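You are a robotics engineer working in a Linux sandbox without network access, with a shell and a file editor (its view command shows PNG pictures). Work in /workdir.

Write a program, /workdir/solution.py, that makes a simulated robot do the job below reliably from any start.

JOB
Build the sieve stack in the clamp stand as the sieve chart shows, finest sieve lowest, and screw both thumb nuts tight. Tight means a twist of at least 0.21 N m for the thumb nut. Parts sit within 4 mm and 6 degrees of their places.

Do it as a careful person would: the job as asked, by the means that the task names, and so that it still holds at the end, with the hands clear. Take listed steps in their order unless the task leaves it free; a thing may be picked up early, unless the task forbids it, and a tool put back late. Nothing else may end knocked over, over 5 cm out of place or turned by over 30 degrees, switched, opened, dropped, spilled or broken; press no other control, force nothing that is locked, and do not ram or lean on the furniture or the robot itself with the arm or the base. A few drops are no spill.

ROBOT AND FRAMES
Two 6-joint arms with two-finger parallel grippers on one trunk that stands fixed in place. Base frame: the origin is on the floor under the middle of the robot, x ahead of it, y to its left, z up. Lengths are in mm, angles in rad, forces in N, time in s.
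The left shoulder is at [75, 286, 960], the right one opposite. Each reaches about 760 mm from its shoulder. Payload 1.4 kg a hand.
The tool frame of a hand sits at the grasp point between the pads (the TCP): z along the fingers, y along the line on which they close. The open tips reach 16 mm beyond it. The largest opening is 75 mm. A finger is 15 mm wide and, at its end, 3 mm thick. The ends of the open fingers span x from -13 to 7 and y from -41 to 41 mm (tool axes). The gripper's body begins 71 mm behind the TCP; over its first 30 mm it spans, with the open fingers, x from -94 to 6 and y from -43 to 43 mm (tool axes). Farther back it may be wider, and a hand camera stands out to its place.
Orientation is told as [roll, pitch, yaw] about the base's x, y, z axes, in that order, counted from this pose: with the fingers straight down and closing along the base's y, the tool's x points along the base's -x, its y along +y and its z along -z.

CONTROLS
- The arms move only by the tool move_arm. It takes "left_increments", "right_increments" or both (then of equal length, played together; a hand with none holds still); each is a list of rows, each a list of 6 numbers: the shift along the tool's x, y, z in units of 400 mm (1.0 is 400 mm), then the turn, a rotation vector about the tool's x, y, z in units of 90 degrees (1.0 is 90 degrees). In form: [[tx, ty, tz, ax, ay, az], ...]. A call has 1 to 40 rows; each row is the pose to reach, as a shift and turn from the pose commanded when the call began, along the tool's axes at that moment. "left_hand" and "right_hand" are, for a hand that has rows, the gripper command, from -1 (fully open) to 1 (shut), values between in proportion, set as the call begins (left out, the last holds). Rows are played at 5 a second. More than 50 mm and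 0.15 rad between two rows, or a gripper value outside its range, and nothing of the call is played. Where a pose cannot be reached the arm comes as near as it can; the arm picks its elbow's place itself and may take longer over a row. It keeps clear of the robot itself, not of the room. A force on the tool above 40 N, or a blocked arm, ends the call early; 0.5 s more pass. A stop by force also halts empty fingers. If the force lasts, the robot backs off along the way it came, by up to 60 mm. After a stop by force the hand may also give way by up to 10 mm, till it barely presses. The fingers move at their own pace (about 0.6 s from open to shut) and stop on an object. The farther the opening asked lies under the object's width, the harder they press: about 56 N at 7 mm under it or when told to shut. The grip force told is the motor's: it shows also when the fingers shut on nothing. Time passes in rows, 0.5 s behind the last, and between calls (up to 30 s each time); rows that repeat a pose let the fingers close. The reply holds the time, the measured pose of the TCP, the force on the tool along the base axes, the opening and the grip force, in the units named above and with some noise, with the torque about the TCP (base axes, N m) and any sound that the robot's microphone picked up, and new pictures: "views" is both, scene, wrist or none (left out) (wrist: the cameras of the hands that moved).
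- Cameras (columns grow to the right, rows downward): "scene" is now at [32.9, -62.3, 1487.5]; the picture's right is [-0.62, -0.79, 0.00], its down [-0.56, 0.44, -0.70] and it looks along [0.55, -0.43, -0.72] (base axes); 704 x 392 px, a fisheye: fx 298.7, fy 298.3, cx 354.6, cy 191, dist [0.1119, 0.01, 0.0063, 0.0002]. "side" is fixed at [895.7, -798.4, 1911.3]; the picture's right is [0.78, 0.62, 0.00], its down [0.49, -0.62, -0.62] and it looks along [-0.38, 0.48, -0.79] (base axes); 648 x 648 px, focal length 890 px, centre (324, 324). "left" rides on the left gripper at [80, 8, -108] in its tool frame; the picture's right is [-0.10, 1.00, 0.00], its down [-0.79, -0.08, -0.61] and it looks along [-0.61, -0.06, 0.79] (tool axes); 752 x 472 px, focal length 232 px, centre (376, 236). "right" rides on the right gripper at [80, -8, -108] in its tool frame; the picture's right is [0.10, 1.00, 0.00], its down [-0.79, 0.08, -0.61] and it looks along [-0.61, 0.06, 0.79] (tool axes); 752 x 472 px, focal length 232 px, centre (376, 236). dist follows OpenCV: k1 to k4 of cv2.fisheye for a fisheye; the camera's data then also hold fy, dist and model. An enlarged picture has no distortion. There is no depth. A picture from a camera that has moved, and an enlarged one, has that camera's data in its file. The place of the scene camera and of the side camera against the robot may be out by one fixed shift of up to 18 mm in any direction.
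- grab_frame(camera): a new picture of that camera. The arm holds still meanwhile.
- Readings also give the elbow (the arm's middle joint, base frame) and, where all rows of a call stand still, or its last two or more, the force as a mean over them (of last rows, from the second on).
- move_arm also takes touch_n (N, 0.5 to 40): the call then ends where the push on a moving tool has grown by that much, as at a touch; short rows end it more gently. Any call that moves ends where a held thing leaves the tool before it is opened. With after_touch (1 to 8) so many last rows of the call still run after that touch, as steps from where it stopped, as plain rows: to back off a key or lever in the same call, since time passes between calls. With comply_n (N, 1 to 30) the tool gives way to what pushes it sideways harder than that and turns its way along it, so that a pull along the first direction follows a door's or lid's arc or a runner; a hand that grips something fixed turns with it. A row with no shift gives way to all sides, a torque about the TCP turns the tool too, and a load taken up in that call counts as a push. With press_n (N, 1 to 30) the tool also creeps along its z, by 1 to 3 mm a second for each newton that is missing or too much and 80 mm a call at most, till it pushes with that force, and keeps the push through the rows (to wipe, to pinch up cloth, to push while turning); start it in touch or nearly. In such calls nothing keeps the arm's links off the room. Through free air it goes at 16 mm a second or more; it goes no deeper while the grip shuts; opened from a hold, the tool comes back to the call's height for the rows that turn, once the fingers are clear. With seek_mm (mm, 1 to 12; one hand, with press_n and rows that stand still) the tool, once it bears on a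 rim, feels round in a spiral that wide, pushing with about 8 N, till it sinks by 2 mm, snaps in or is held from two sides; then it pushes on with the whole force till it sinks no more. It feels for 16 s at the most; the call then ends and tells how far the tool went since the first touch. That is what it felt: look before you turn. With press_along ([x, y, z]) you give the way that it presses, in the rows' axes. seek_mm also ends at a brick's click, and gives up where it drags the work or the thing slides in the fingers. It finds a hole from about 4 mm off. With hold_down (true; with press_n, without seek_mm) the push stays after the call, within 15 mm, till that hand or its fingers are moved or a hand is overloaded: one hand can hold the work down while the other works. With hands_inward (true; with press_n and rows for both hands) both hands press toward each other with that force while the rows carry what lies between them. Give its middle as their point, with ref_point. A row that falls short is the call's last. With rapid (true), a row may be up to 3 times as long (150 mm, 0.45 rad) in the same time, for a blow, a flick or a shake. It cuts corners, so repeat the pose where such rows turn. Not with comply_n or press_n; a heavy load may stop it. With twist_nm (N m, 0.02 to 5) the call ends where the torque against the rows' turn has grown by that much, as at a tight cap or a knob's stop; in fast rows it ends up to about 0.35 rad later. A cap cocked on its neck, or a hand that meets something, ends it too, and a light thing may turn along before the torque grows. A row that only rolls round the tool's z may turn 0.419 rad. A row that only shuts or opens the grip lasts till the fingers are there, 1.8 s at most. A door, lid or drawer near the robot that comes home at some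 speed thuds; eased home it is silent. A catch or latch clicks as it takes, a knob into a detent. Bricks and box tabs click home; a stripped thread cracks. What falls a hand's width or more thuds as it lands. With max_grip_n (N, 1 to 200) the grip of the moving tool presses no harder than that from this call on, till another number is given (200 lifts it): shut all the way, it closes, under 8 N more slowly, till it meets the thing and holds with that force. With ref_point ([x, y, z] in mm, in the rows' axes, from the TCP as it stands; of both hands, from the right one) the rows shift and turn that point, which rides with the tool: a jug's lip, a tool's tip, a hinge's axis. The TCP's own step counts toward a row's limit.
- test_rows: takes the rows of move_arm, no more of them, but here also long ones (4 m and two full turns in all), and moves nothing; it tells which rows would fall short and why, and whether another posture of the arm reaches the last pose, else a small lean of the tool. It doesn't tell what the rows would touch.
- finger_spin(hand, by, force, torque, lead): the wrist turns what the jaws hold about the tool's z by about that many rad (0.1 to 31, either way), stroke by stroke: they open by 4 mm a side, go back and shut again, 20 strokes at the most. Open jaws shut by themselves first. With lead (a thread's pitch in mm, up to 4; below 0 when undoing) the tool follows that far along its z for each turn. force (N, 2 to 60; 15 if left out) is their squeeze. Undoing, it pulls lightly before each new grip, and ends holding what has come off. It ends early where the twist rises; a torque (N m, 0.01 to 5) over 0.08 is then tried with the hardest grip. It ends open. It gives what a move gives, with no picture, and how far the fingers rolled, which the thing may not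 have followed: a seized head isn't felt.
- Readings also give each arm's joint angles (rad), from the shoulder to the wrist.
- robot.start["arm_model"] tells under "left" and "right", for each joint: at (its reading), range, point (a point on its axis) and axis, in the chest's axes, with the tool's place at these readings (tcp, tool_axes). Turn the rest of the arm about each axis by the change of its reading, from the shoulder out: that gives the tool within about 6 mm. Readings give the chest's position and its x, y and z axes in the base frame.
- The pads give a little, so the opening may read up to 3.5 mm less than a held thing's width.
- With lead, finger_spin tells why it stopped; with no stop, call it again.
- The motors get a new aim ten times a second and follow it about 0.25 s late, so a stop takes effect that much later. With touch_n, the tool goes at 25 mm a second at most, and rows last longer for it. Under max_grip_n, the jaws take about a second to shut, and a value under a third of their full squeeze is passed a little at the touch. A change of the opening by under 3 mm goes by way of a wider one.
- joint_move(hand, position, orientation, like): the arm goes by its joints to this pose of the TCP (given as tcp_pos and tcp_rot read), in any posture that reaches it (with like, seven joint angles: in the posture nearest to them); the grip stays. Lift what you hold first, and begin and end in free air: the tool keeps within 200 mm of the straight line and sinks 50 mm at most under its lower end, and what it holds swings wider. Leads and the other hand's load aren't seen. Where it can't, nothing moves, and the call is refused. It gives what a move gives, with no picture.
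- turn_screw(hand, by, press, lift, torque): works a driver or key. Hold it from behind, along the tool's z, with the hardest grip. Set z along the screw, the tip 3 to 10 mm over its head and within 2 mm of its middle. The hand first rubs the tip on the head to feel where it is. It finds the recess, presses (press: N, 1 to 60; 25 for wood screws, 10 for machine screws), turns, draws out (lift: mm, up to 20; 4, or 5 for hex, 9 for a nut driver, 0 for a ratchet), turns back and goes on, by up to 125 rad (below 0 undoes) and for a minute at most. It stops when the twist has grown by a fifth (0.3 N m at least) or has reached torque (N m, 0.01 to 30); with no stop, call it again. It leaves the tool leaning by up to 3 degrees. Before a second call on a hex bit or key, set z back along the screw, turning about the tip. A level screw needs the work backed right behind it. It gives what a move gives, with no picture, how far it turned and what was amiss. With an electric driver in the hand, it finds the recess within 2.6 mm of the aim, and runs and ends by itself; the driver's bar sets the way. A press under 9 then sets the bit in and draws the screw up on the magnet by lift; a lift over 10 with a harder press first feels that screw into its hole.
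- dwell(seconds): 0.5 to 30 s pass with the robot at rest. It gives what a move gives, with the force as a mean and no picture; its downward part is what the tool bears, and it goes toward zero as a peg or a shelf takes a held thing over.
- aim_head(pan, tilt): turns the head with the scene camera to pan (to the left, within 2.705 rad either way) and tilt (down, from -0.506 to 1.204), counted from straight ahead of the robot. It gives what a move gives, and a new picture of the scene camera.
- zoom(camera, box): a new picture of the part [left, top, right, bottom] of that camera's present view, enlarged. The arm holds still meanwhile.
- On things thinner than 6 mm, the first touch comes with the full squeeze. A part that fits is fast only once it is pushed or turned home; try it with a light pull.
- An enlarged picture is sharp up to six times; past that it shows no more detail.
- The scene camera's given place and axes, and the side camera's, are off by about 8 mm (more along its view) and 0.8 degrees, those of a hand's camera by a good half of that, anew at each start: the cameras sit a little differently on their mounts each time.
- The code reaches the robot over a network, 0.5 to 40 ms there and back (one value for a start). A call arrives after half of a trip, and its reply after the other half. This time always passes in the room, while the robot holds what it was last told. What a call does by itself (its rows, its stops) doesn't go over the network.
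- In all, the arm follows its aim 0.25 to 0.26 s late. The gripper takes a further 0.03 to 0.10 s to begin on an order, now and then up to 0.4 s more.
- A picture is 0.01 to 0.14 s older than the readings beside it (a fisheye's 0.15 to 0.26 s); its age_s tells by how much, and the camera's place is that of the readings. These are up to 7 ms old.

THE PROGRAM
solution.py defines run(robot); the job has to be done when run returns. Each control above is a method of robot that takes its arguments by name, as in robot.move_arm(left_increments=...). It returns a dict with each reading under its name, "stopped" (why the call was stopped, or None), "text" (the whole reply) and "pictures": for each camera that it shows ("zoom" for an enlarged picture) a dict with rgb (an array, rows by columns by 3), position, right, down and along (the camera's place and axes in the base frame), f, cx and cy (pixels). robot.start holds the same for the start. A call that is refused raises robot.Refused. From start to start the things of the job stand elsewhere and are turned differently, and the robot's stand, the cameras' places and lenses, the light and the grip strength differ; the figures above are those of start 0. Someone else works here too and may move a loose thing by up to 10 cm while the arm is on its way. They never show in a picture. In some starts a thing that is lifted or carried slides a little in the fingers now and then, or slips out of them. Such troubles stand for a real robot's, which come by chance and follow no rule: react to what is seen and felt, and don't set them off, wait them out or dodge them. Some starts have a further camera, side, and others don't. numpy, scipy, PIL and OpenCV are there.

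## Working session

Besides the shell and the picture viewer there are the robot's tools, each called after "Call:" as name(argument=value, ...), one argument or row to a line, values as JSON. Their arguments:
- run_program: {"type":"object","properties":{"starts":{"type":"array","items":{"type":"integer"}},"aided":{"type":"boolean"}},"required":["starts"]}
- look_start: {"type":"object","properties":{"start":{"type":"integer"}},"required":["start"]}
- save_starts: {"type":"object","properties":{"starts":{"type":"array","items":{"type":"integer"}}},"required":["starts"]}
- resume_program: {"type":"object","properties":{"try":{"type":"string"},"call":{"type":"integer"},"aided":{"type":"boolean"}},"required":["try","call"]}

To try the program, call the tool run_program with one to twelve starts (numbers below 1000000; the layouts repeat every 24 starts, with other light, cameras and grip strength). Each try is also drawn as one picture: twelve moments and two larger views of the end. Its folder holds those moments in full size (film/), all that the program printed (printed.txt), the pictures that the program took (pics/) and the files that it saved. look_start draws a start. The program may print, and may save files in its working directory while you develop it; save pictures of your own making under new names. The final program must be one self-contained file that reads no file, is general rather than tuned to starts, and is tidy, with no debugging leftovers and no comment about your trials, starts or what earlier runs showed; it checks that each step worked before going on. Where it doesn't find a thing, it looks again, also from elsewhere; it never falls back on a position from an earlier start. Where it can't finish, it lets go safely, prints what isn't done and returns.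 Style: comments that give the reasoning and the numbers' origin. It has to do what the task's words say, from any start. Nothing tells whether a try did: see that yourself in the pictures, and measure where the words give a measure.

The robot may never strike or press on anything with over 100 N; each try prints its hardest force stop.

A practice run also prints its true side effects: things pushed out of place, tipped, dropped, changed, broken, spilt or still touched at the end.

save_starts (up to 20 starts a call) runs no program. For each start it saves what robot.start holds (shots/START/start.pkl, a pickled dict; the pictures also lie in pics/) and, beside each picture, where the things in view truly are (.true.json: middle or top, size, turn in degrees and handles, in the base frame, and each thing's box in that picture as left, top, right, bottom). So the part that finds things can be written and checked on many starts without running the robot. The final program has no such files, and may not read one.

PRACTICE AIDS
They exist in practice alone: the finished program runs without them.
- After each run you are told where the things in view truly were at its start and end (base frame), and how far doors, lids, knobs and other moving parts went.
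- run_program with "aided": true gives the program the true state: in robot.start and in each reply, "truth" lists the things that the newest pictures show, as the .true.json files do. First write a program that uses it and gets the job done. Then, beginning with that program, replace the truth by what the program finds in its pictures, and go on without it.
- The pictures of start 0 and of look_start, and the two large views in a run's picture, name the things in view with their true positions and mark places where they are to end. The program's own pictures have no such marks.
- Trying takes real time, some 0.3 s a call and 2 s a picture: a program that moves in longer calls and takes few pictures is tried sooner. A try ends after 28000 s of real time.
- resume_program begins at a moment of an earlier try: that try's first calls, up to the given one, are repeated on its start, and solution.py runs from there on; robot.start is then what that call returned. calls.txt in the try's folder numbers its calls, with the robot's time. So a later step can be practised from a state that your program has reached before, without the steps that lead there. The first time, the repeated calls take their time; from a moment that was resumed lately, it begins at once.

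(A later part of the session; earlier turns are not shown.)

```bash
cd /workdir; wc -l src/*.py; cat src/a_base.py src/b_shapes.py
```

```text
   92 src/a_base.py
  196 src/b_shapes.py
  204 src/c_vision.py
  160 src/d_survey.py
  330 src/e_arm.py
   91 src/f_plan.py
  463 src/g_job.py
  230 src/h_nuts.py
   53 src/i_run.py
 1819 total
"""Build the sieve stack in the clamp stand and tighten both thumb nuts.

The head camera finds the parts. Every grip and every fit is then guided by the
camera of the working hand, since the arm's readings are further off (some mm,
2 to 6 degrees) than the fits allow (1.5 to 2.5 mm). Lengths are in mm, angles
in rad, and a pose is a pair (position, axes as the columns of a matrix).
"""
import contextlib
import functools
import itertools
from collections import Counter, namedtuple

import cv2
import numpy as np
from scipy.optimize import linear_sum_assignment
from scipy.spatial import ConvexHull
from scipy.spatial.transform import Rotation

DEG = np.pi / 180
X, Y, Z = np.eye(3)
LEVEL = np.eye(3)
FINGERS_DOWN = np.diag([-1.0, 1.0, -1.0])


class Trouble(Exception):
    """A step did not work; the text says what was seen or felt."""


class Slipped(Trouble):
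    """What the fingers held has left them."""


def turn(vector):
    return Rotation.from_rotvec(vector).as_matrix()


def turn_vector(axes):
    return Rotation.from_matrix(axes).as_rotvec()


def turn_onto(a, b):
    """The smallest rotation that takes the unit vector a onto b."""
    axis = np.cross(a, b)
    return turn(unit(axis) * np.arctan2(norm(axis), a @ b))


def norm(v):
    return np.linalg.norm(v, axis=-1)


def unit(v):
    return v / (norm(v)[..., None] + 1e-12)


def at_most(v, length):
    return min(norm(v), length) * unit(v)


def flat(v):
    return v * (1, 1, 0)


def bearing(v):
    return np.arctan2(v[1], v[0])


def ahead(yaw):
    return np.array([np.cos(yaw), np.sin(yaw), 0.0])


def wrap(angle, period=2 * np.pi):
    return (angle + period / 2) % period - period / 2


def lean(axes):
    return np.arccos(np.clip(axes[2, 2], -1, 1))


def compose(a, b):
    """Pose b, given in the frame of pose a, in the frame that a is given in."""
    return a[0] + a[1] @ b[0], a[1] @ b[1]


def inverse(pose):
    return -pose[1].T @ pose[0], pose[1].T


def hand_axes(yaw, tilt):
    """Tool axes with the fingers leaning by tilt from straight down toward yaw."""
    return turn(Z * yaw) @ turn(-Y * tilt) @ FINGERS_DOWN


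# ---------------------------------------------------------------------------
# Shapes: each body tells which edges it shows to an eye, and what it hides.
# ---------------------------------------------------------------------------

class Turned:
    """A body of revolution. The profile (r, z) runs up the outside and back
    down the inside; creases numbers the corners that show even face on."""

    def __init__(self, profile, creases):
        self.start = np.array(profile, float)
        self.end = np.roll(self.start, -1, 0)
        self.normal = unit((self.end - self.start)[:, ::-1] * (1, -1))
        self.creases = creases
        radius, top = self.start.max(0)
        self.box = Hull(list(itertools.product((-radius, radius), (-radius, radius), (self.start[0, 1], top))))

    def edges(self, eye, step):
        reach, facing = norm(eye[:2]) + 1e-9, bearing(eye)
        for i, (r, z) in enumerate(self.start):
            before, after = self.normal[i - 1], self.normal[i]
            if r > 0:
                angle = np.arange(0, 2 * np.pi, step / r)
                view = np.c_[reach * np.cos(angle - facing) - r, np.full(len(angle), eye[2] - z)]
                fronts = (view @ before > 0).astype(int) + (view @ after > 0)
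                convex = before[0] * after[1] > before[1] * after[0]
                angle = angle[(fronts == 1) & convex | (fronts == 2) & (i in self.creases)]
                out = np.c_[np.cos(angle), np.sin(angle), 0 * angle]
                yield r * out + z * Z, np.cross(Z, out)
            # A wall's outline runs where the view grazes it.
            length = norm(self.end[i] - self.start[i])
            if after[0] > 0.5 and length > 2:
                cosine = (r - after[1] / after[0] * (eye[2] - z)) / reach
                for side in (-1, 1) if abs(cosine) < 1 else ():
                    out = ahead(facing + side * np.arccos(cosine))
                    along = after[0] * Z - after[1] * out
                    yield line_points(r * out + z * Z, along, length, step)

    def hides(self, points, eye):
        ray = unit(eye - points)[:, None]
        p = points[:, None]
        (r0, z0), (r1, z1) = self.start.T, self.end.T
        level = z0 == z1
        slope = (r1 - r0) / np.where(level, 1, z1 - z0)
        # Hits within 1.5 mm are the edge's own surface.
        near, far = 1.5, norm(eye - points)[:, None]
        with np.errstate(all="ignore"):
            t = (z0 - p[..., 2]) / ray[..., 2]
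            r = norm(p[..., :2] + t[..., None] * ray[..., :2])
            hit = level & (t > near) & (t < far) & ((r - r0) * (r - r1) < 0)
            radius, growth = r0 + slope * (p[..., 2] - z0), slope * ray[..., 2]
            a = (ray[..., :2] ** 2).sum(-1) - growth ** 2
            b = (ray[..., :2] * p[..., :2]).sum(-1) - radius * growth
            root = np.sqrt(b * b - a * ((p[..., :2] ** 2).sum(-1) - radius ** 2))
            for t in ((root - b) / a, (-root - b) / a):
                z = p[..., 2] + t * ray[..., 2]
                hit |= ~level & (t > near) & (t < far) & ((z - z0) * (z - z1) < 0)
        return hit.any(1)


class Hull:
    """A convex body that only hides things."""

    def __init__(self, corners):
        self.planes = np.unique(ConvexHull(corners).equations.round(6), axis=0)
        self.box = self

    def edges(self, eye, step):
        return ()

    def hides(self, points, eye):
        depth = points @ self.planes[:, :3].T + self.planes[:, 3]
        rate = unit(eye - points) @ self.planes[:, :3].T + 1e-12
        t = -depth / rate
        enter = np.where(rate < 0, t, 1.5).max(1)
        return np.where(rate > 0, t, 1e9).min(1) > enter + 0.1


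class Block(Hull):
    """A box with upright bores, given as (x, radius)."""

    def __init__(self, size, bores=()):
        self.half = np.array(size) / 2
        self.middle = self.half * Z
        self.bores = bores
        super().__init__([self.middle + self.half * s for s in itertools.product((-1, 1), repeat=3)])

    def edges(self, eye, step):
        eye = eye - self.middle
        for k, s, t in itertools.product(range(3), (-1, 1), (-1, 1)):
            i, j = (k + 1) % 3, (k + 2) % 3
            if s * eye[i] > self.half[i] or t * eye[j] > self.half[j]:
                corner = self.middle + self.half * (s * LEVEL[i] + t * LEVEL[j] - LEVEL[k])
                yield line_points(corner, LEVEL[k], 2 * self.half[k], step)
        for x, r in self.bores if abs(eye[2]) > self.half[2] else ():
            angle = np.arange(0, 2 * np.pi, step / r / 2)
            out = np.c_[np.cos(angle), np.sin(angle), 0 * angle]
            yield self.middle + x * X + np.sign(eye[2]) * self.half * Z + r * out, np.cross(Z, out)


class Wire:
    """A fixed outline, for a body that is always seen from the same side."""

    def __init__(self, corners):
        self.corners = np.array(corners, float)
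        self.box = self

    def edges(self, eye, step):
        return [line_points(a, unit(b - a), norm(b - a), step) for a, b in itertools.pairwise(self.corners)]

    def hides(self, points, eye):
        return np.zeros(len(points), bool)


def line_points(start, along, length, step):
    n = max(1, round(length / step))
    return start + np.outer((np.arange(n) + 0.5) * length / n, along), np.tile(along, (n, 1))


class Shape:
    """Bodies that move as one. step is the spacing of the edge samples, and posts are upright
    cylinders (x, y, radius, height) that cover it, to keep clear of. Each body has
    its place in the shape's frame, and a play by which it may slide sideways from there."""

    def __init__(self, bodies, step, posts=(), places=0.0, plays=0.0):
        self.bodies, self.step, self.posts = bodies, step, posts
        self.places, self.plays = np.zeros((len(bodies), 3)) + places, np.zeros(len(bodies)) + plays

    def joined(self, other, at, play):
        """This shape with another one set on it."""
        return Shape(self.bodies + other.bodies, self.step,
                     self.posts + [(x + at[0], y + at[1], r, top + at[2]) for x, y, r, top in other.posts],
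                     np.r_[self.places, other.places + at], np.r_[self.plays, other.plays + play])

    def hides(self, pose, points, eye):
        points, eye = (points - pose[0]) @ pose[1], (eye - pose[0]) @ pose[1]
        hidden = np.zeros(len(points), bool)
        for body, at in zip(self.bodies, self.places):
            # Only lines of sight that pass through the body's box need a closer look.
            ask = np.flatnonzero(~hidden & body.box.hides(points - at, eye - at))
            hidden[ask] = body.hides(points[ask] - at, eye - at)
        return hidden

    def edges(self, pose, eye, others=()):
        """Points and tangents, in the shape's frame, and the bodies' numbers, of the edges
        that the eye sees past the shape itself and past others, a list of (shape, pose)."""
        found = [(points + at, tangents, np.full(len(points), number))
                 for number, (body, at) in enumerate(zip(self.bodies, self.places))
                 for points, tangents in body.edges((eye - pose[0]) @ pose[1] - at, self.step)]
        edges = [np.concatenate(column) for column in zip(*found)]
        for shape, where in [(self, pose), *others]:
            seen = ~shape.hides(where, pose[0] + edges[0] @ pose[1].T, eye)
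            edges = [column[seen] for column in edges]
        return edges


# The parts' sizes, as measured on the parts. Each frame sits under the middle
# of its part; the bar's and the stand's x runs through both holes or rods.
ROD_X, ROD_TOP, PLATE_TOP = 58.0, 246.0, 14.0
SPIGOT = 6.0  # how deep a sieve or the lid sits in the sieve below
PITCH = 30.0 - SPIGOT
LID_SEAT = PLATE_TOP + 7 * PITCH
BAR_SEAT = LID_SEAT + 22
SLEEVE_SEAT = BAR_SEAT + 12
NUT_SEAT = SLEEVE_SEAT + 16
THREAD_START = ROD_TOP - 7  # a nut slides on this far before its thread takes

ROD = Turned([(0, PLATE_TOP), (3.95, PLATE_TOP), (3.95, 218), (3.7, 218), (3.7, 245), (2.7, ROD_TOP), (0, ROD_TOP)],
             (2,))
RING = Turned([(26.8, PLATE_TOP), (30.5, PLATE_TOP), (30.5, 19), (26.8, 19)], range(4))
STAND = Shape([ROD, ROD, Block((149.5, 75, 12)), RING], 2.5,
              [(x, y, 29, 19) for x in (-52, 0, 52) for y in (-15, 15)]
              + [(x, 0, 4, ROD_TOP) for x in (-ROD_X, ROD_X)], [-ROD_X * X, ROD_X * X, 2 * Z, 0 * Z])
SIEVE = Shape([Turned([(0, 0), (23.7, 0), (25.8, 2.2), (25.8, 6), (28, 6), (29, 6.7), (29, 7.9), (27.5, 9.1),
                       (27.5, 10.4), (27.5, 26.3), (29, 28.2), (29, 29), (28.4, 30), (27.2, 30), (26.5, 29.3),
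                       (26.5, 7), (0, 7)], (8, 9, 14))], 1.5, [(0, 0, 29, 30)])
LID = Shape([Turned([(0, 0), (24, 0), (25.8, 2.2), (25.8, 6), (29, 6), (29, 8), (12, 8), (12, 21.2), (11.2, 22),
                     (0, 22)], (5, 6, 7))], 1.2, [(0, 0, 29, 8), (0, 0, 12, 22)])
BAR = Shape([Block((144, 24, 12), [(-ROD_X, 5.15), (ROD_X, 5.15)])], 2.0, [(x, 0, 14, 12) for x in range(-60, 61, 15)])
SLEEVE = Shape([Turned([(5, 0), (9.5, 0), (10, 0.5), (10, 15.5), (9.5, 16), (5, 16)], (3, 5))],
               0.6, [(0, 0, 10, 16)])
NUT = Shape([Turned([(4.2, 0), (7.5, 0), (8, 0.5), (8, 5), (13, 5), (14, 6), (14, 14), (13, 15), (4.2, 15)],
                    (6, 8))], 0.7, [(0, 0, 14, 15)])

# A finger in the tool frame: corners (x, z) of its wedge, and its thickness at each.
FINGER = [(7, 16, 2.5), (-4.5, 16, 2.5), (-55, -45, 20), (-92, -55, 24), (-92, -65, 26), (7, -65, 26)]
# The outline that the fully open fingers show to their own camera.
FINGERTIPS = Shape([Wire(np.array([(7, 44.9, -12), (7, 43, -1.6), (7, 40, 15), (7, 37.5, 16), (-4.5, 37.5, 16),
                                   (-18, 37.5, 0.9)]) * (1, side, 1)) for side in (-1, 1)], 0.7)


def gripper(gap):
    """The fingers at this opening, and the body behind them."""
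    return Shape([Hull([(x, side * (gap / 2 + k * thick), z) for x, z, thick in FINGER for k in (0, 1)])
                  for side in (-1, 1)] + [Hull(list(itertools.product((-94, 6), (-43, 43), (-101, -71))))], 1.0)
```

```bash
cd /workdir; cat src/c_vision.py src/d_survey.py
```

```text
# ---------------------------------------------------------------------------
# Seeing: lay a shape's edges onto the edges in a picture.
# ---------------------------------------------------------------------------

DIRECTIONS = 12  # edge directions that the coarse search tells apart
SURE = 0.55  # a true outline finds edges along half to three quarters of its length
FAINT = 0.06  # an edge counts by half where the brightness changes by this share a pixel
PLAIN = (BAR, SLEEVE, NUT)  # small or straight outlines are the most easily mistaken


def shrunk(picture, scale):
    return cv2.resize(picture, None, fx=scale, fy=scale, interpolation=cv2.INTER_AREA)


class View:
    """A picture and its pinhole camera; axes holds right, down and along as columns."""

    def __init__(self, rgb, eye, axes, f, centre):
        self.rgb, self.eye, self.axes, self.f, self.centre = rgb, eye, axes, f, np.array(centre, float)
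        self.smooth = cv2.GaussianBlur(rgb.astype(np.float32), (0, 0), 0.8)
        self.maps = {}

    @classmethod
    def of(cls, picture, change=(np.zeros(3), LEVEL)):
        axes = turn(turn_vector(np.c_[picture["right"], picture["down"], picture["along"]].astype(float)))
        eye, axes = compose(change, (np.array(picture["position"], float), axes))
        return cls(np.asarray(picture["rgb"]), eye, axes, picture["f"], (picture["cx"], picture["cy"]))

    def pixels(self, points):
        local = (points - self.eye) @ self.axes
        return self.centre - 0.5 + self.f * local[..., :2] / np.maximum(local[..., 2:], 1.0)

    def shows(self, pixels, border=0):
        return ((pixels >= border) & (pixels <= np.array(self.rgb.shape[1::-1]) - 1 - border)).all(-1)

    def colours(self, pixels):
        grid = pixels.reshape(len(pixels), -1, 2).astype(np.float32)
        found = cv2.remap(self.smooth, grid, None, cv2.INTER_LINEAR, borderMode=cv2.BORDER_REPLICATE)
        return found.reshape(*pixels.shape[:-1], 3)

    def outline(self, pose, points, tangents):
        """Where edge points appear, and the edges' normals there."""
        world = pose[0] + points @ pose[1].T
        pixels = self.pixels(world)
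        along = unit(self.pixels(world + 0.1 * tangents @ pose[1].T) - pixels)
        return pixels, along[:, ::-1] * (1, -1)

    def edge_maps(self, scale):
        """For each direction, a shrunken map of how clearly an edge runs that way. Edges are found at a finer
        scale and thinned to their crests, so that close ones stay apart and soft shadows count for little."""
        finer = min(1.0, 2.5 * scale)
        small = np.log(shrunk(self.smooth, finer) + 20)  # so that edges in the shade count too
        gx, gy = (cv2.Sobel(small, cv2.CV_32F, i, 1 - i, scale=1 / 8) for i in (1, 0))
        xx, xy, yy = (np.einsum("ijk,ijk->ij", a, b) for a, b in ((gx, gx), (gx, gy), (gy, gy)))
        ways = np.float32([ahead(k * np.pi / DIRECTIONS)[:2] for k in range(DIRECTIONS)])
        slopes = [np.sqrt(np.abs(c * c * xx + 2 * c * s * xy + s * s * yy)) for c, s in ways]
        maps = []
        for k, (across, step) in enumerate(zip(slopes, ways.round().astype(int))):
            crest = across >= np.maximum(np.roll(across, step, (1, 0)), np.roll(across, -step, (1, 0)))
            clear = crest * np.maximum(across - 1.5 * slopes[k - DIRECTIONS // 2], 0) / (across + FAINT)
            spread = cv2.GaussianBlur(shrunk(cv2.dilate(clear, np.ones((3, 3))), scale / finer), (0, 0), 0.6)
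            maps.append(np.pad(spread[1:-1, 1:-1], 1))
        return np.array(maps)

    def edge_peaks(self, pixels, normals, span):
        """Offsets and clearness (0 to 1) of all edges within span pixels along each normal."""
        offsets = np.arange(-span - 2, span + 3)
        line = pixels[:, None] + offsets[:, None] * normals[:, None]
        sideways = (normals[:, ::-1] * (1, -1))[:, None]
        profile = sum(self.colours(line + k * sideways) for k in (-1.5, 0, 1.5)) / 3
        slope = norm(profile[:, 2:] - profile[:, :-2]) / 2
        before, here, after = slope[:, :-2], slope[:, 1:-1], slope[:, 2:]
        peak = (here >= before) & (here > after)
        exact = offsets[2:-2] + peak * (after - before) / np.maximum(4 * here - 2 * before - 2 * after, 1e-6)
        contrast = (here / (profile[:, 2:-2].mean(-1) + 25)) ** 2
        return exact, peak * contrast / (contrast + FAINT ** 2)


def direction_bins(normals):
    return np.round(bearing(normals.T) * DIRECTIONS / np.pi).astype(int) % DIRECTIONS


class Fit:
    """A pose found in a picture. support is the share of the outline that
    lies on edges, and slides tells how far each body lies from its place."""

    def __init__(self, pose, support, slides=None):
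        self.pose, self.support, self.slides = pose, support, slides


def chance_support(shape):
    """The support that an outline can find on mere clutter."""
    return 0.44 if shape in PLAIN else 0.34


def refine(view, shape, pose, guess, spread, others=(), start=1.2):
    """Pull the outline onto the edges near it, from start mm away down to a pixel.
    spread (along and about its own x, y and z) is how far the truth may lie from guess."""
    slides = np.zeros_like(shape.places)
    prior = 1 / np.square(np.r_[spread, np.repeat(shape.plays, 2)] + 1e-4)
    for stage, width in enumerate(start * np.array([1, 1, 0.7, 0.5, 0.35, 0.25, 0.15, 0.1])):
        if stage in (0, 3):
            edges = shape.edges(pose, view.eye, others)
            shown = view.shows(view.pixels(pose[0] + edges[0] @ pose[1].T), 4)
            if shown.sum() < 15:
                return Fit(pose, 0.0)
            points, tangents, owners = (column[shown] for column in edges)
            pivot = points.mean(0)
        middle, world = pose[0] + pose[1] @ pivot, pose[0] + (points + slides[owners]) @ pose[1].T
        pixels, normals = view.outline(pose, points + slides[owners], tangents)
        sigma = max(width * view.f / norm(middle - view.eye), 0.9)
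        offsets, clearness = view.edge_peaks(pixels, normals, int(2.5 * sigma) + 1)
        share = clearness * np.exp(-0.5 * (offsets / sigma) ** 2)
        miss = (share * offsets).sum(1) / (share.sum(1) + 1e-9)
        # Neighbouring samples err together, so each counts as good to 2 px only.
        weight = share.max(1) / max(2.0, sigma) ** 2
        moves = [*pose[1].T, *(np.cross(axis, world - middle) for axis in pose[1].T)]
        rates = np.stack([((view.pixels(world + 1e-3 * m) - pixels) * normals).sum(1) / 1e-3 for m in moves], 1)
        sliding = np.eye(len(slides))[owners, :, None] * rates[:, None, :2]
        rates = np.c_[rates, sliding.reshape(len(rates), -1)]
        lack = np.r_[(guess[0] + guess[1] @ pivot - middle) @ pose[1], turn_vector(pose[1].T @ guess[1]),
                     -slides[:, :2].ravel()]
        step = np.linalg.solve(np.diag(prior) + rates.T @ (rates * weight[:, None]),
                               prior * lack + rates.T @ (miss * weight))
        axes = pose[1] @ turn(step[3:6])
        pose = middle + pose[1] @ step[:3] - axes @ pivot, axes
        slides[:, :2] += step[6:].reshape(-1, 2)
    return Fit(pose, share.max(1).mean(), slides)


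def search(view, edges, guess, reach, angles, grain, count):
    """Try all poses within reach mm and these angles of guess, in steps of grain mm.
    Returns the best ones whose outlines differ in the picture."""
    points, tangents = edges
    pivot = points.mean(0)
    size = np.percentile(norm(points - pivot), 90)
    middle = guess[0] + guess[1] @ pivot
    scale = min(1.0, round((middle - view.eye) @ view.axes[:, 2] / view.f / grain, 2))
    if scale not in view.maps:
        view.maps[scale] = view.edge_maps(scale)
    maps = view.maps[scale]

    def steps(limit, step):
        n = int(limit / step + 0.5)
        return np.arange(-n, n + 1) * step

    # The steps in depth and angle shift the outline's far points by 1.2 and 2 grains.
    deep = 1.2 * grain * norm(middle - view.eye) / size
    shifts = np.array(list(itertools.product(*[steps(reach, grain)] * 2, steps(reach, deep))))
    shifts = shifts[norm(shifts) < reach + deep / 2] @ turn_onto(Z, unit(middle - view.eye)).T
    found = []
    for vector in itertools.product(*(steps(angle, 2 * grain / size) for angle in angles)):
        axes = turn(vector) @ guess[1]
        _, normals = view.outline((middle, axes), points - pivot, tangents)
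        x, y, z = (np.float32((middle - view.eye + (points - pivot) @ axes.T) @ view.axes).T[:, :, None]
                   + np.float32(shifts @ view.axes).T[:, None])
        gain = np.float32(view.f * scale) / np.maximum(z, 1)
        u, v = (np.clip(np.int32(w * gain + np.float32(centre * scale)), 0, n - 1)
                for w, centre, n in zip((x, y), view.centre, maps.shape[:0:-1]))
        scores = maps[direction_bins(normals)[:, None], v, u].mean(0)
        top = np.argsort(-scores)[:12]
        found += zip(scores[top], zip(middle + shifts[top] - axes @ pivot, itertools.repeat(axes)))
    found.sort(key=lambda f: -f[0])
    best, outlines = [], []
    for score, pose in found:
        if len(best) == count or score < 0.75 * found[0][0]:
            break
        outline = view.pixels(pose[0] + points @ pose[1].T)
        if all(norm(outline - other).mean() > 1.5 / scale for other in outlines):
            best.append(pose)
            outlines.append(outline)
    return best


def locate(view, shape, guess, reach, tilt, yaw=0.0, others=()):
    """Find a shape that lies within reach mm, tilt and yaw of guess. A wide search goes in coarse steps;
    as rims show several edges within 2 mm, each of its finds is then followed up in fine ones."""
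    points, tangents, _ = shape.edges(guess, view.eye, others)
    shown = np.flatnonzero(view.shows(view.pixels(guess[0] + points @ guess[1].T)))
    if len(shown) < 15:
        return Fit(guess, 0.0)
    some = shown[np.linspace(0, len(shown) - 1, 110).astype(int)]
    edges, angles = (points[some], tangents[some]), np.array([tilt, tilt, yaw])
    fine = min(0.45 * shape.step, 0.8)
    grain = max(fine, reach / 15)
    poses = search(view, edges, guess, reach, angles, grain, 5)
    if grain > 1.3 * fine:
        poses = [near for pose in poses
                 for near in search(view, edges, pose, 2.5 * grain, np.minimum(angles, 1.2 * DEG), fine, 1)]
    spread = np.r_[[reach] * 3, angles] / 2
    return max((refine(view, shape, pose, guess, spread, others, fine) for pose in poses),
               key=lambda fit: fit.support)


def locate_widening(view, shape, guess, reach, tilt, yaw, others):
    """Like locate, but where the find is not sure, a search twice as wide gets its chance too."""
    fit = locate(view, shape, guess, reach, tilt, yaw, others)
    if fit.support > SURE:
        return fit
    wider = locate(view, shape, guess, min(2 * reach + 6, 55), min(2.5 * tilt, 12 * DEG), min(2.5 * yaw, 12 * DEG),
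                   others)
    return wider if wider.support > fit.support + (0.1 if shape in PLAIN else 0.03) else fit


# ---------------------------------------------------------------------------
# Finding the parts with the head camera.
# ---------------------------------------------------------------------------

BENCH_AREA = (240, 720, -620, 420)  # x and y limits: what the arms can reach of a bench ahead
BENCH_HEIGHTS = np.arange(690, 871, 15)  # 15 changes a rim's size in the picture by 2 %

# The chart's order from the bottom up, and the colour of each label band in the shade.
BANDS = {"pan": (10, 8, 6), "0.125 mm sieve": (74, 63, 48), "0.25 mm sieve": (37, 18, 54),
         "0.5 mm sieve": (12, 16, 27), "1 mm sieve": (18, 27, 11), "2 mm sieve": (110, 84, 10),
         "4 mm sieve": (50, 10, 6)}

SHAPES = dict.fromkeys(BANDS, SIEVE) | {"stand": STAND, "lid": LID, "bar": BAR, "sleeve": SLEEVE, "nut": NUT}

# For each shape: the height of the face by which it is spotted from above, and
# the turn after which it looks the same again.
FACES = {SIEVE: (29, 0), STAND: (16, np.pi), BAR: (12, np.pi), LID: (8, 0), NUT: (15, 0), SLEEVE: (16, 0)}
PLAN_SCALE = 0.55  # the search runs at about 1 px a mm, the head camera's sharpness
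SPOTTED = 0.44  # the support that chance can give somewhere on a whole bench


class Part:
    def __init__(self, name, shape, pose, support=0.0):
        self.name, self.shape, self.pose, self.support = name, shape, pose, support


def fisheye_pixel(picture, point):
    x, y, z = ((point - picture["position"]) @ picture[k] for k in ("right", "down", "along"))
    angle = np.arctan2(np.hypot(x, y), z)
    angle *= 1 + sum(k * angle ** (2 * i + 2) for i, k in enumerate(picture["dist"]))
    return np.array([picture["cx"], picture["cy"]]) + picture["f"] * angle * unit(np.array([x, y]))


def plan_view(tiles, height):
    """Join pictures from one eye into one that looks straight down, at 1.6 px a mm
    on the given level. In it every level circle is a true circle."""
    k, eye, (x0, x1, y0, y1) = 1.6, tiles[0].eye, BENCH_AREA
    size = int(k * (y1 - y0)), int(k * (x1 - x0))
    u, v = np.meshgrid(np.linspace(0, size[0], 3), np.linspace(0, size[1], 3))
    marks = np.stack([x1 - (v + 0.5) / k, y1 - (u + 0.5) / k, 0 * u + height], -1).reshape(-1, 3)
    total = 0
    for tile in tiles:
        rows, columns = (np.minimum(np.arange(n), np.arange(n)[::-1]) for n in tile.rgb.shape[:2])
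        fade = np.minimum(np.minimum.outer(rows, columns), 60).astype(np.float32)[..., None]
        warp = cv2.findHomography(tile.pixels(marks), np.c_[u.ravel(), v.ravel()])[0]
        total = total + cv2.warpPerspective(np.dstack([tile.rgb * fade, fade]), warp, size)
    return View(total[..., :3] / (total[..., 3:] + 1e-6), eye, np.c_[-Y, -X, -Z],
                k * (eye[2] - height), (k * (y1 - eye[1]), k * (x1 - eye[0])))


def slide_scores(maps, pixels, normals, span):
    """The mean edge clearness under an outline, for every shift of it up to span (x, y)."""
    height, width = maps[0].shape
    total = np.zeros((2 * span[1] + 1, 2 * span[0] + 1), np.float32)
    for (u, v), k in zip((np.round(pixels).astype(int) - span).tolist(), direction_bins(normals)):
        u0, v0, u1, v1 = max(u, 0), max(v, 0), min(u + total.shape[1], width), min(v + total.shape[0], height)
        if u0 < u1 and v0 < v1:
            total[v0 - v:v1 - v, u0 - u:u1 - u] += maps[k][v0:v1, u0:u1]
    return total / max(len(pixels), 1)


def peaks(scores, count, apart):
    """The best local maxima of a map, as (score, (x, y))."""
    v, u = np.nonzero(scores >= np.maximum(cv2.dilate(scores, np.ones((2 * apart + 1,) * 2)), 1e-3))
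    return [(scores[v[i], u[i]], np.array([u[i], v[i]])) for i in np.argsort(-scores[v, u])[:count]]


def spot(view, maps, shape, bench, count):
    """Likely poses of a shape on the bench, best first, by its face seen from above."""
    (face, period), scale = FACES[shape], PLAN_SCALE
    points, tangents, _ = shape.edges((np.zeros(3), LEVEL), 1e4 * Z)
    on_face = np.abs(points[:, 2] - face) < 2.1
    middle = np.array([np.mean(BENCH_AREA[:2]), np.mean(BENCH_AREA[2:]), bench])
    span = np.array(maps[0].shape[::-1]) // 2
    mm = (view.eye[2] - bench - face) / view.f / scale
    found = []
    for yaw in np.arange(0, period + 1e-6, 2 * DEG):
        pixels, normals = view.outline((middle, turn(Z * yaw)), points[on_face][::2], tangents[on_face][::2])
        for score, at in peaks(slide_scores(maps, (pixels + 0.5) * scale - 0.5, normals, span), count, 5):
            found.append((score, (middle + view.axes[:, :2] @ (at - span) * mm, turn(Z * yaw))))
    return sorted(found, key=lambda f: -f[0])[:count]


def wall_colours(view, shape, pose, radius, heights):
    """Colours of a round part's near wall at this radius and these heights."""
    facing = bearing((view.eye - pose[0]) @ pose[1])
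    points = pose[0] + np.array([radius * ahead(facing + a) + z * Z
                                 for a in np.linspace(-1, 1, 31) for z in heights]) @ pose[1].T
    pixels = view.pixels(points)
    pixels = pixels[~shape.hides(pose, points, view.eye) & view.shows(pixels)]
    return view.colours(pixels) if len(pixels) else np.full((1, 3), 128.0)


def band_mismatch(view, pose, names):
    """How unlike the named sieves' colours a band is. Hue counts more than
    brightness, and only the best quarter counts, as lettering covers much of it."""
    band = wall_colours(view, SIEVE, pose, 27.5, (13.5, 15, 17, 19, 21, 22.5))
    apart = np.log(band + 12)[:, None] - np.log(np.array([BANDS[name] for name in names]) + 12)
    brighter = apart.mean(-1)
    return np.percentile(np.hypot(norm(apart - brighter[..., None]), 0.45 * brighter), 25, axis=0)


def levels_off(view, stand, names):
    """All sieves have the same outline, so a stack of them may be found a level too high or low.
    With three of the named bands in view, their colours tell by how many levels it lies higher."""
    def mismatches(shift):
        poses = [compose(stand, ((PLATE_TOP + (level + shift) * PITCH) * Z, LEVEL)) for level in range(len(names))]
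        return [band_mismatch(view, pose, [name]) for pose, name in zip(poses, names)
                if view.shows(view.pixels(pose[0] + 18 * Z + 27 * unit(flat(view.eye - pose[0]))))]

    if len(mismatches(0)) < 3:
        return 0
    return min((-1, 0, 1), key=lambda shift: np.mean(mismatches(shift)) + 0.1 * abs(shift))


def colour_suits(view, shape, pose):
    """Lid and nuts are brass, with far less blue than the bench; sleeves are black."""
    if shape is SLEEVE:
        return np.median(wall_colours(view, shape, pose, 10, (5, 8, 11))) < 70
    if shape in (LID, NUT):
        wall = (12, (12, 15, 18)) if shape is LID else (14, (8, 10, 12))
        red, _, blue = np.median(wall_colours(view, shape, pose, *wall), 0)
        return blue < 0.42 * red
    return True


def bench_height(tiles):
    """The rims' known size tells how far away the bench is."""
    view = plan_view(tiles, BENCH_HEIGHTS.mean())
    maps = view.edge_maps(PLAN_SCALE)
    rims = max((spot(view, maps, SIEVE, height, 5) for height in BENCH_HEIGHTS),
               key=lambda rims: sum(score for score, _ in rims))
    return np.median([refine(view, SIEVE, pose, pose, (20, 20, 20, 0, 0, 0)).pose[0][2]
                      for _, pose in rims])


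def find_parts(tiles, bench, names, known):
    """Those of the named parts that stand upright on the bench, apart from the known ones."""
    view = plan_view(tiles, bench)
    maps = view.edge_maps(PLAN_SCALE)
    parts = []
    for shape, (_, period) in FACES.items():
        wanted = [name for name in names if SHAPES[name] is shape]
        spread = (3, 3, 0.1, 0, 0, 0.01 * period)
        likely = spot(view, maps, shape, bench, 5 if period else len(wanted) + 16) if wanted else []
        found = []
        for fit in sorted((refine(view, shape, pose, pose, spread) for _, pose in likely), key=lambda f: -f.support):
            middle = fit.pose[0][None] + 8 * Z
            taken = any(norm(fit.pose[0] - p.pose[0]) < 18 or p.shape.hides(p.pose, middle, view.eye)[0]
                        for p in known + parts + found)
            if (len(found) < len(wanted) and not taken and fit.support > SPOTTED
                    and colour_suits(view, shape, fit.pose)):
                found.append(Part(wanted[0], shape, fit.pose, fit.support))
        if shape is SIEVE and found:
            for i, j in zip(*linear_sum_assignment([band_mismatch(view, p.pose, wanted) for p in found])):
                found[i].name = wanted[j]
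        parts += found
    return parts
```

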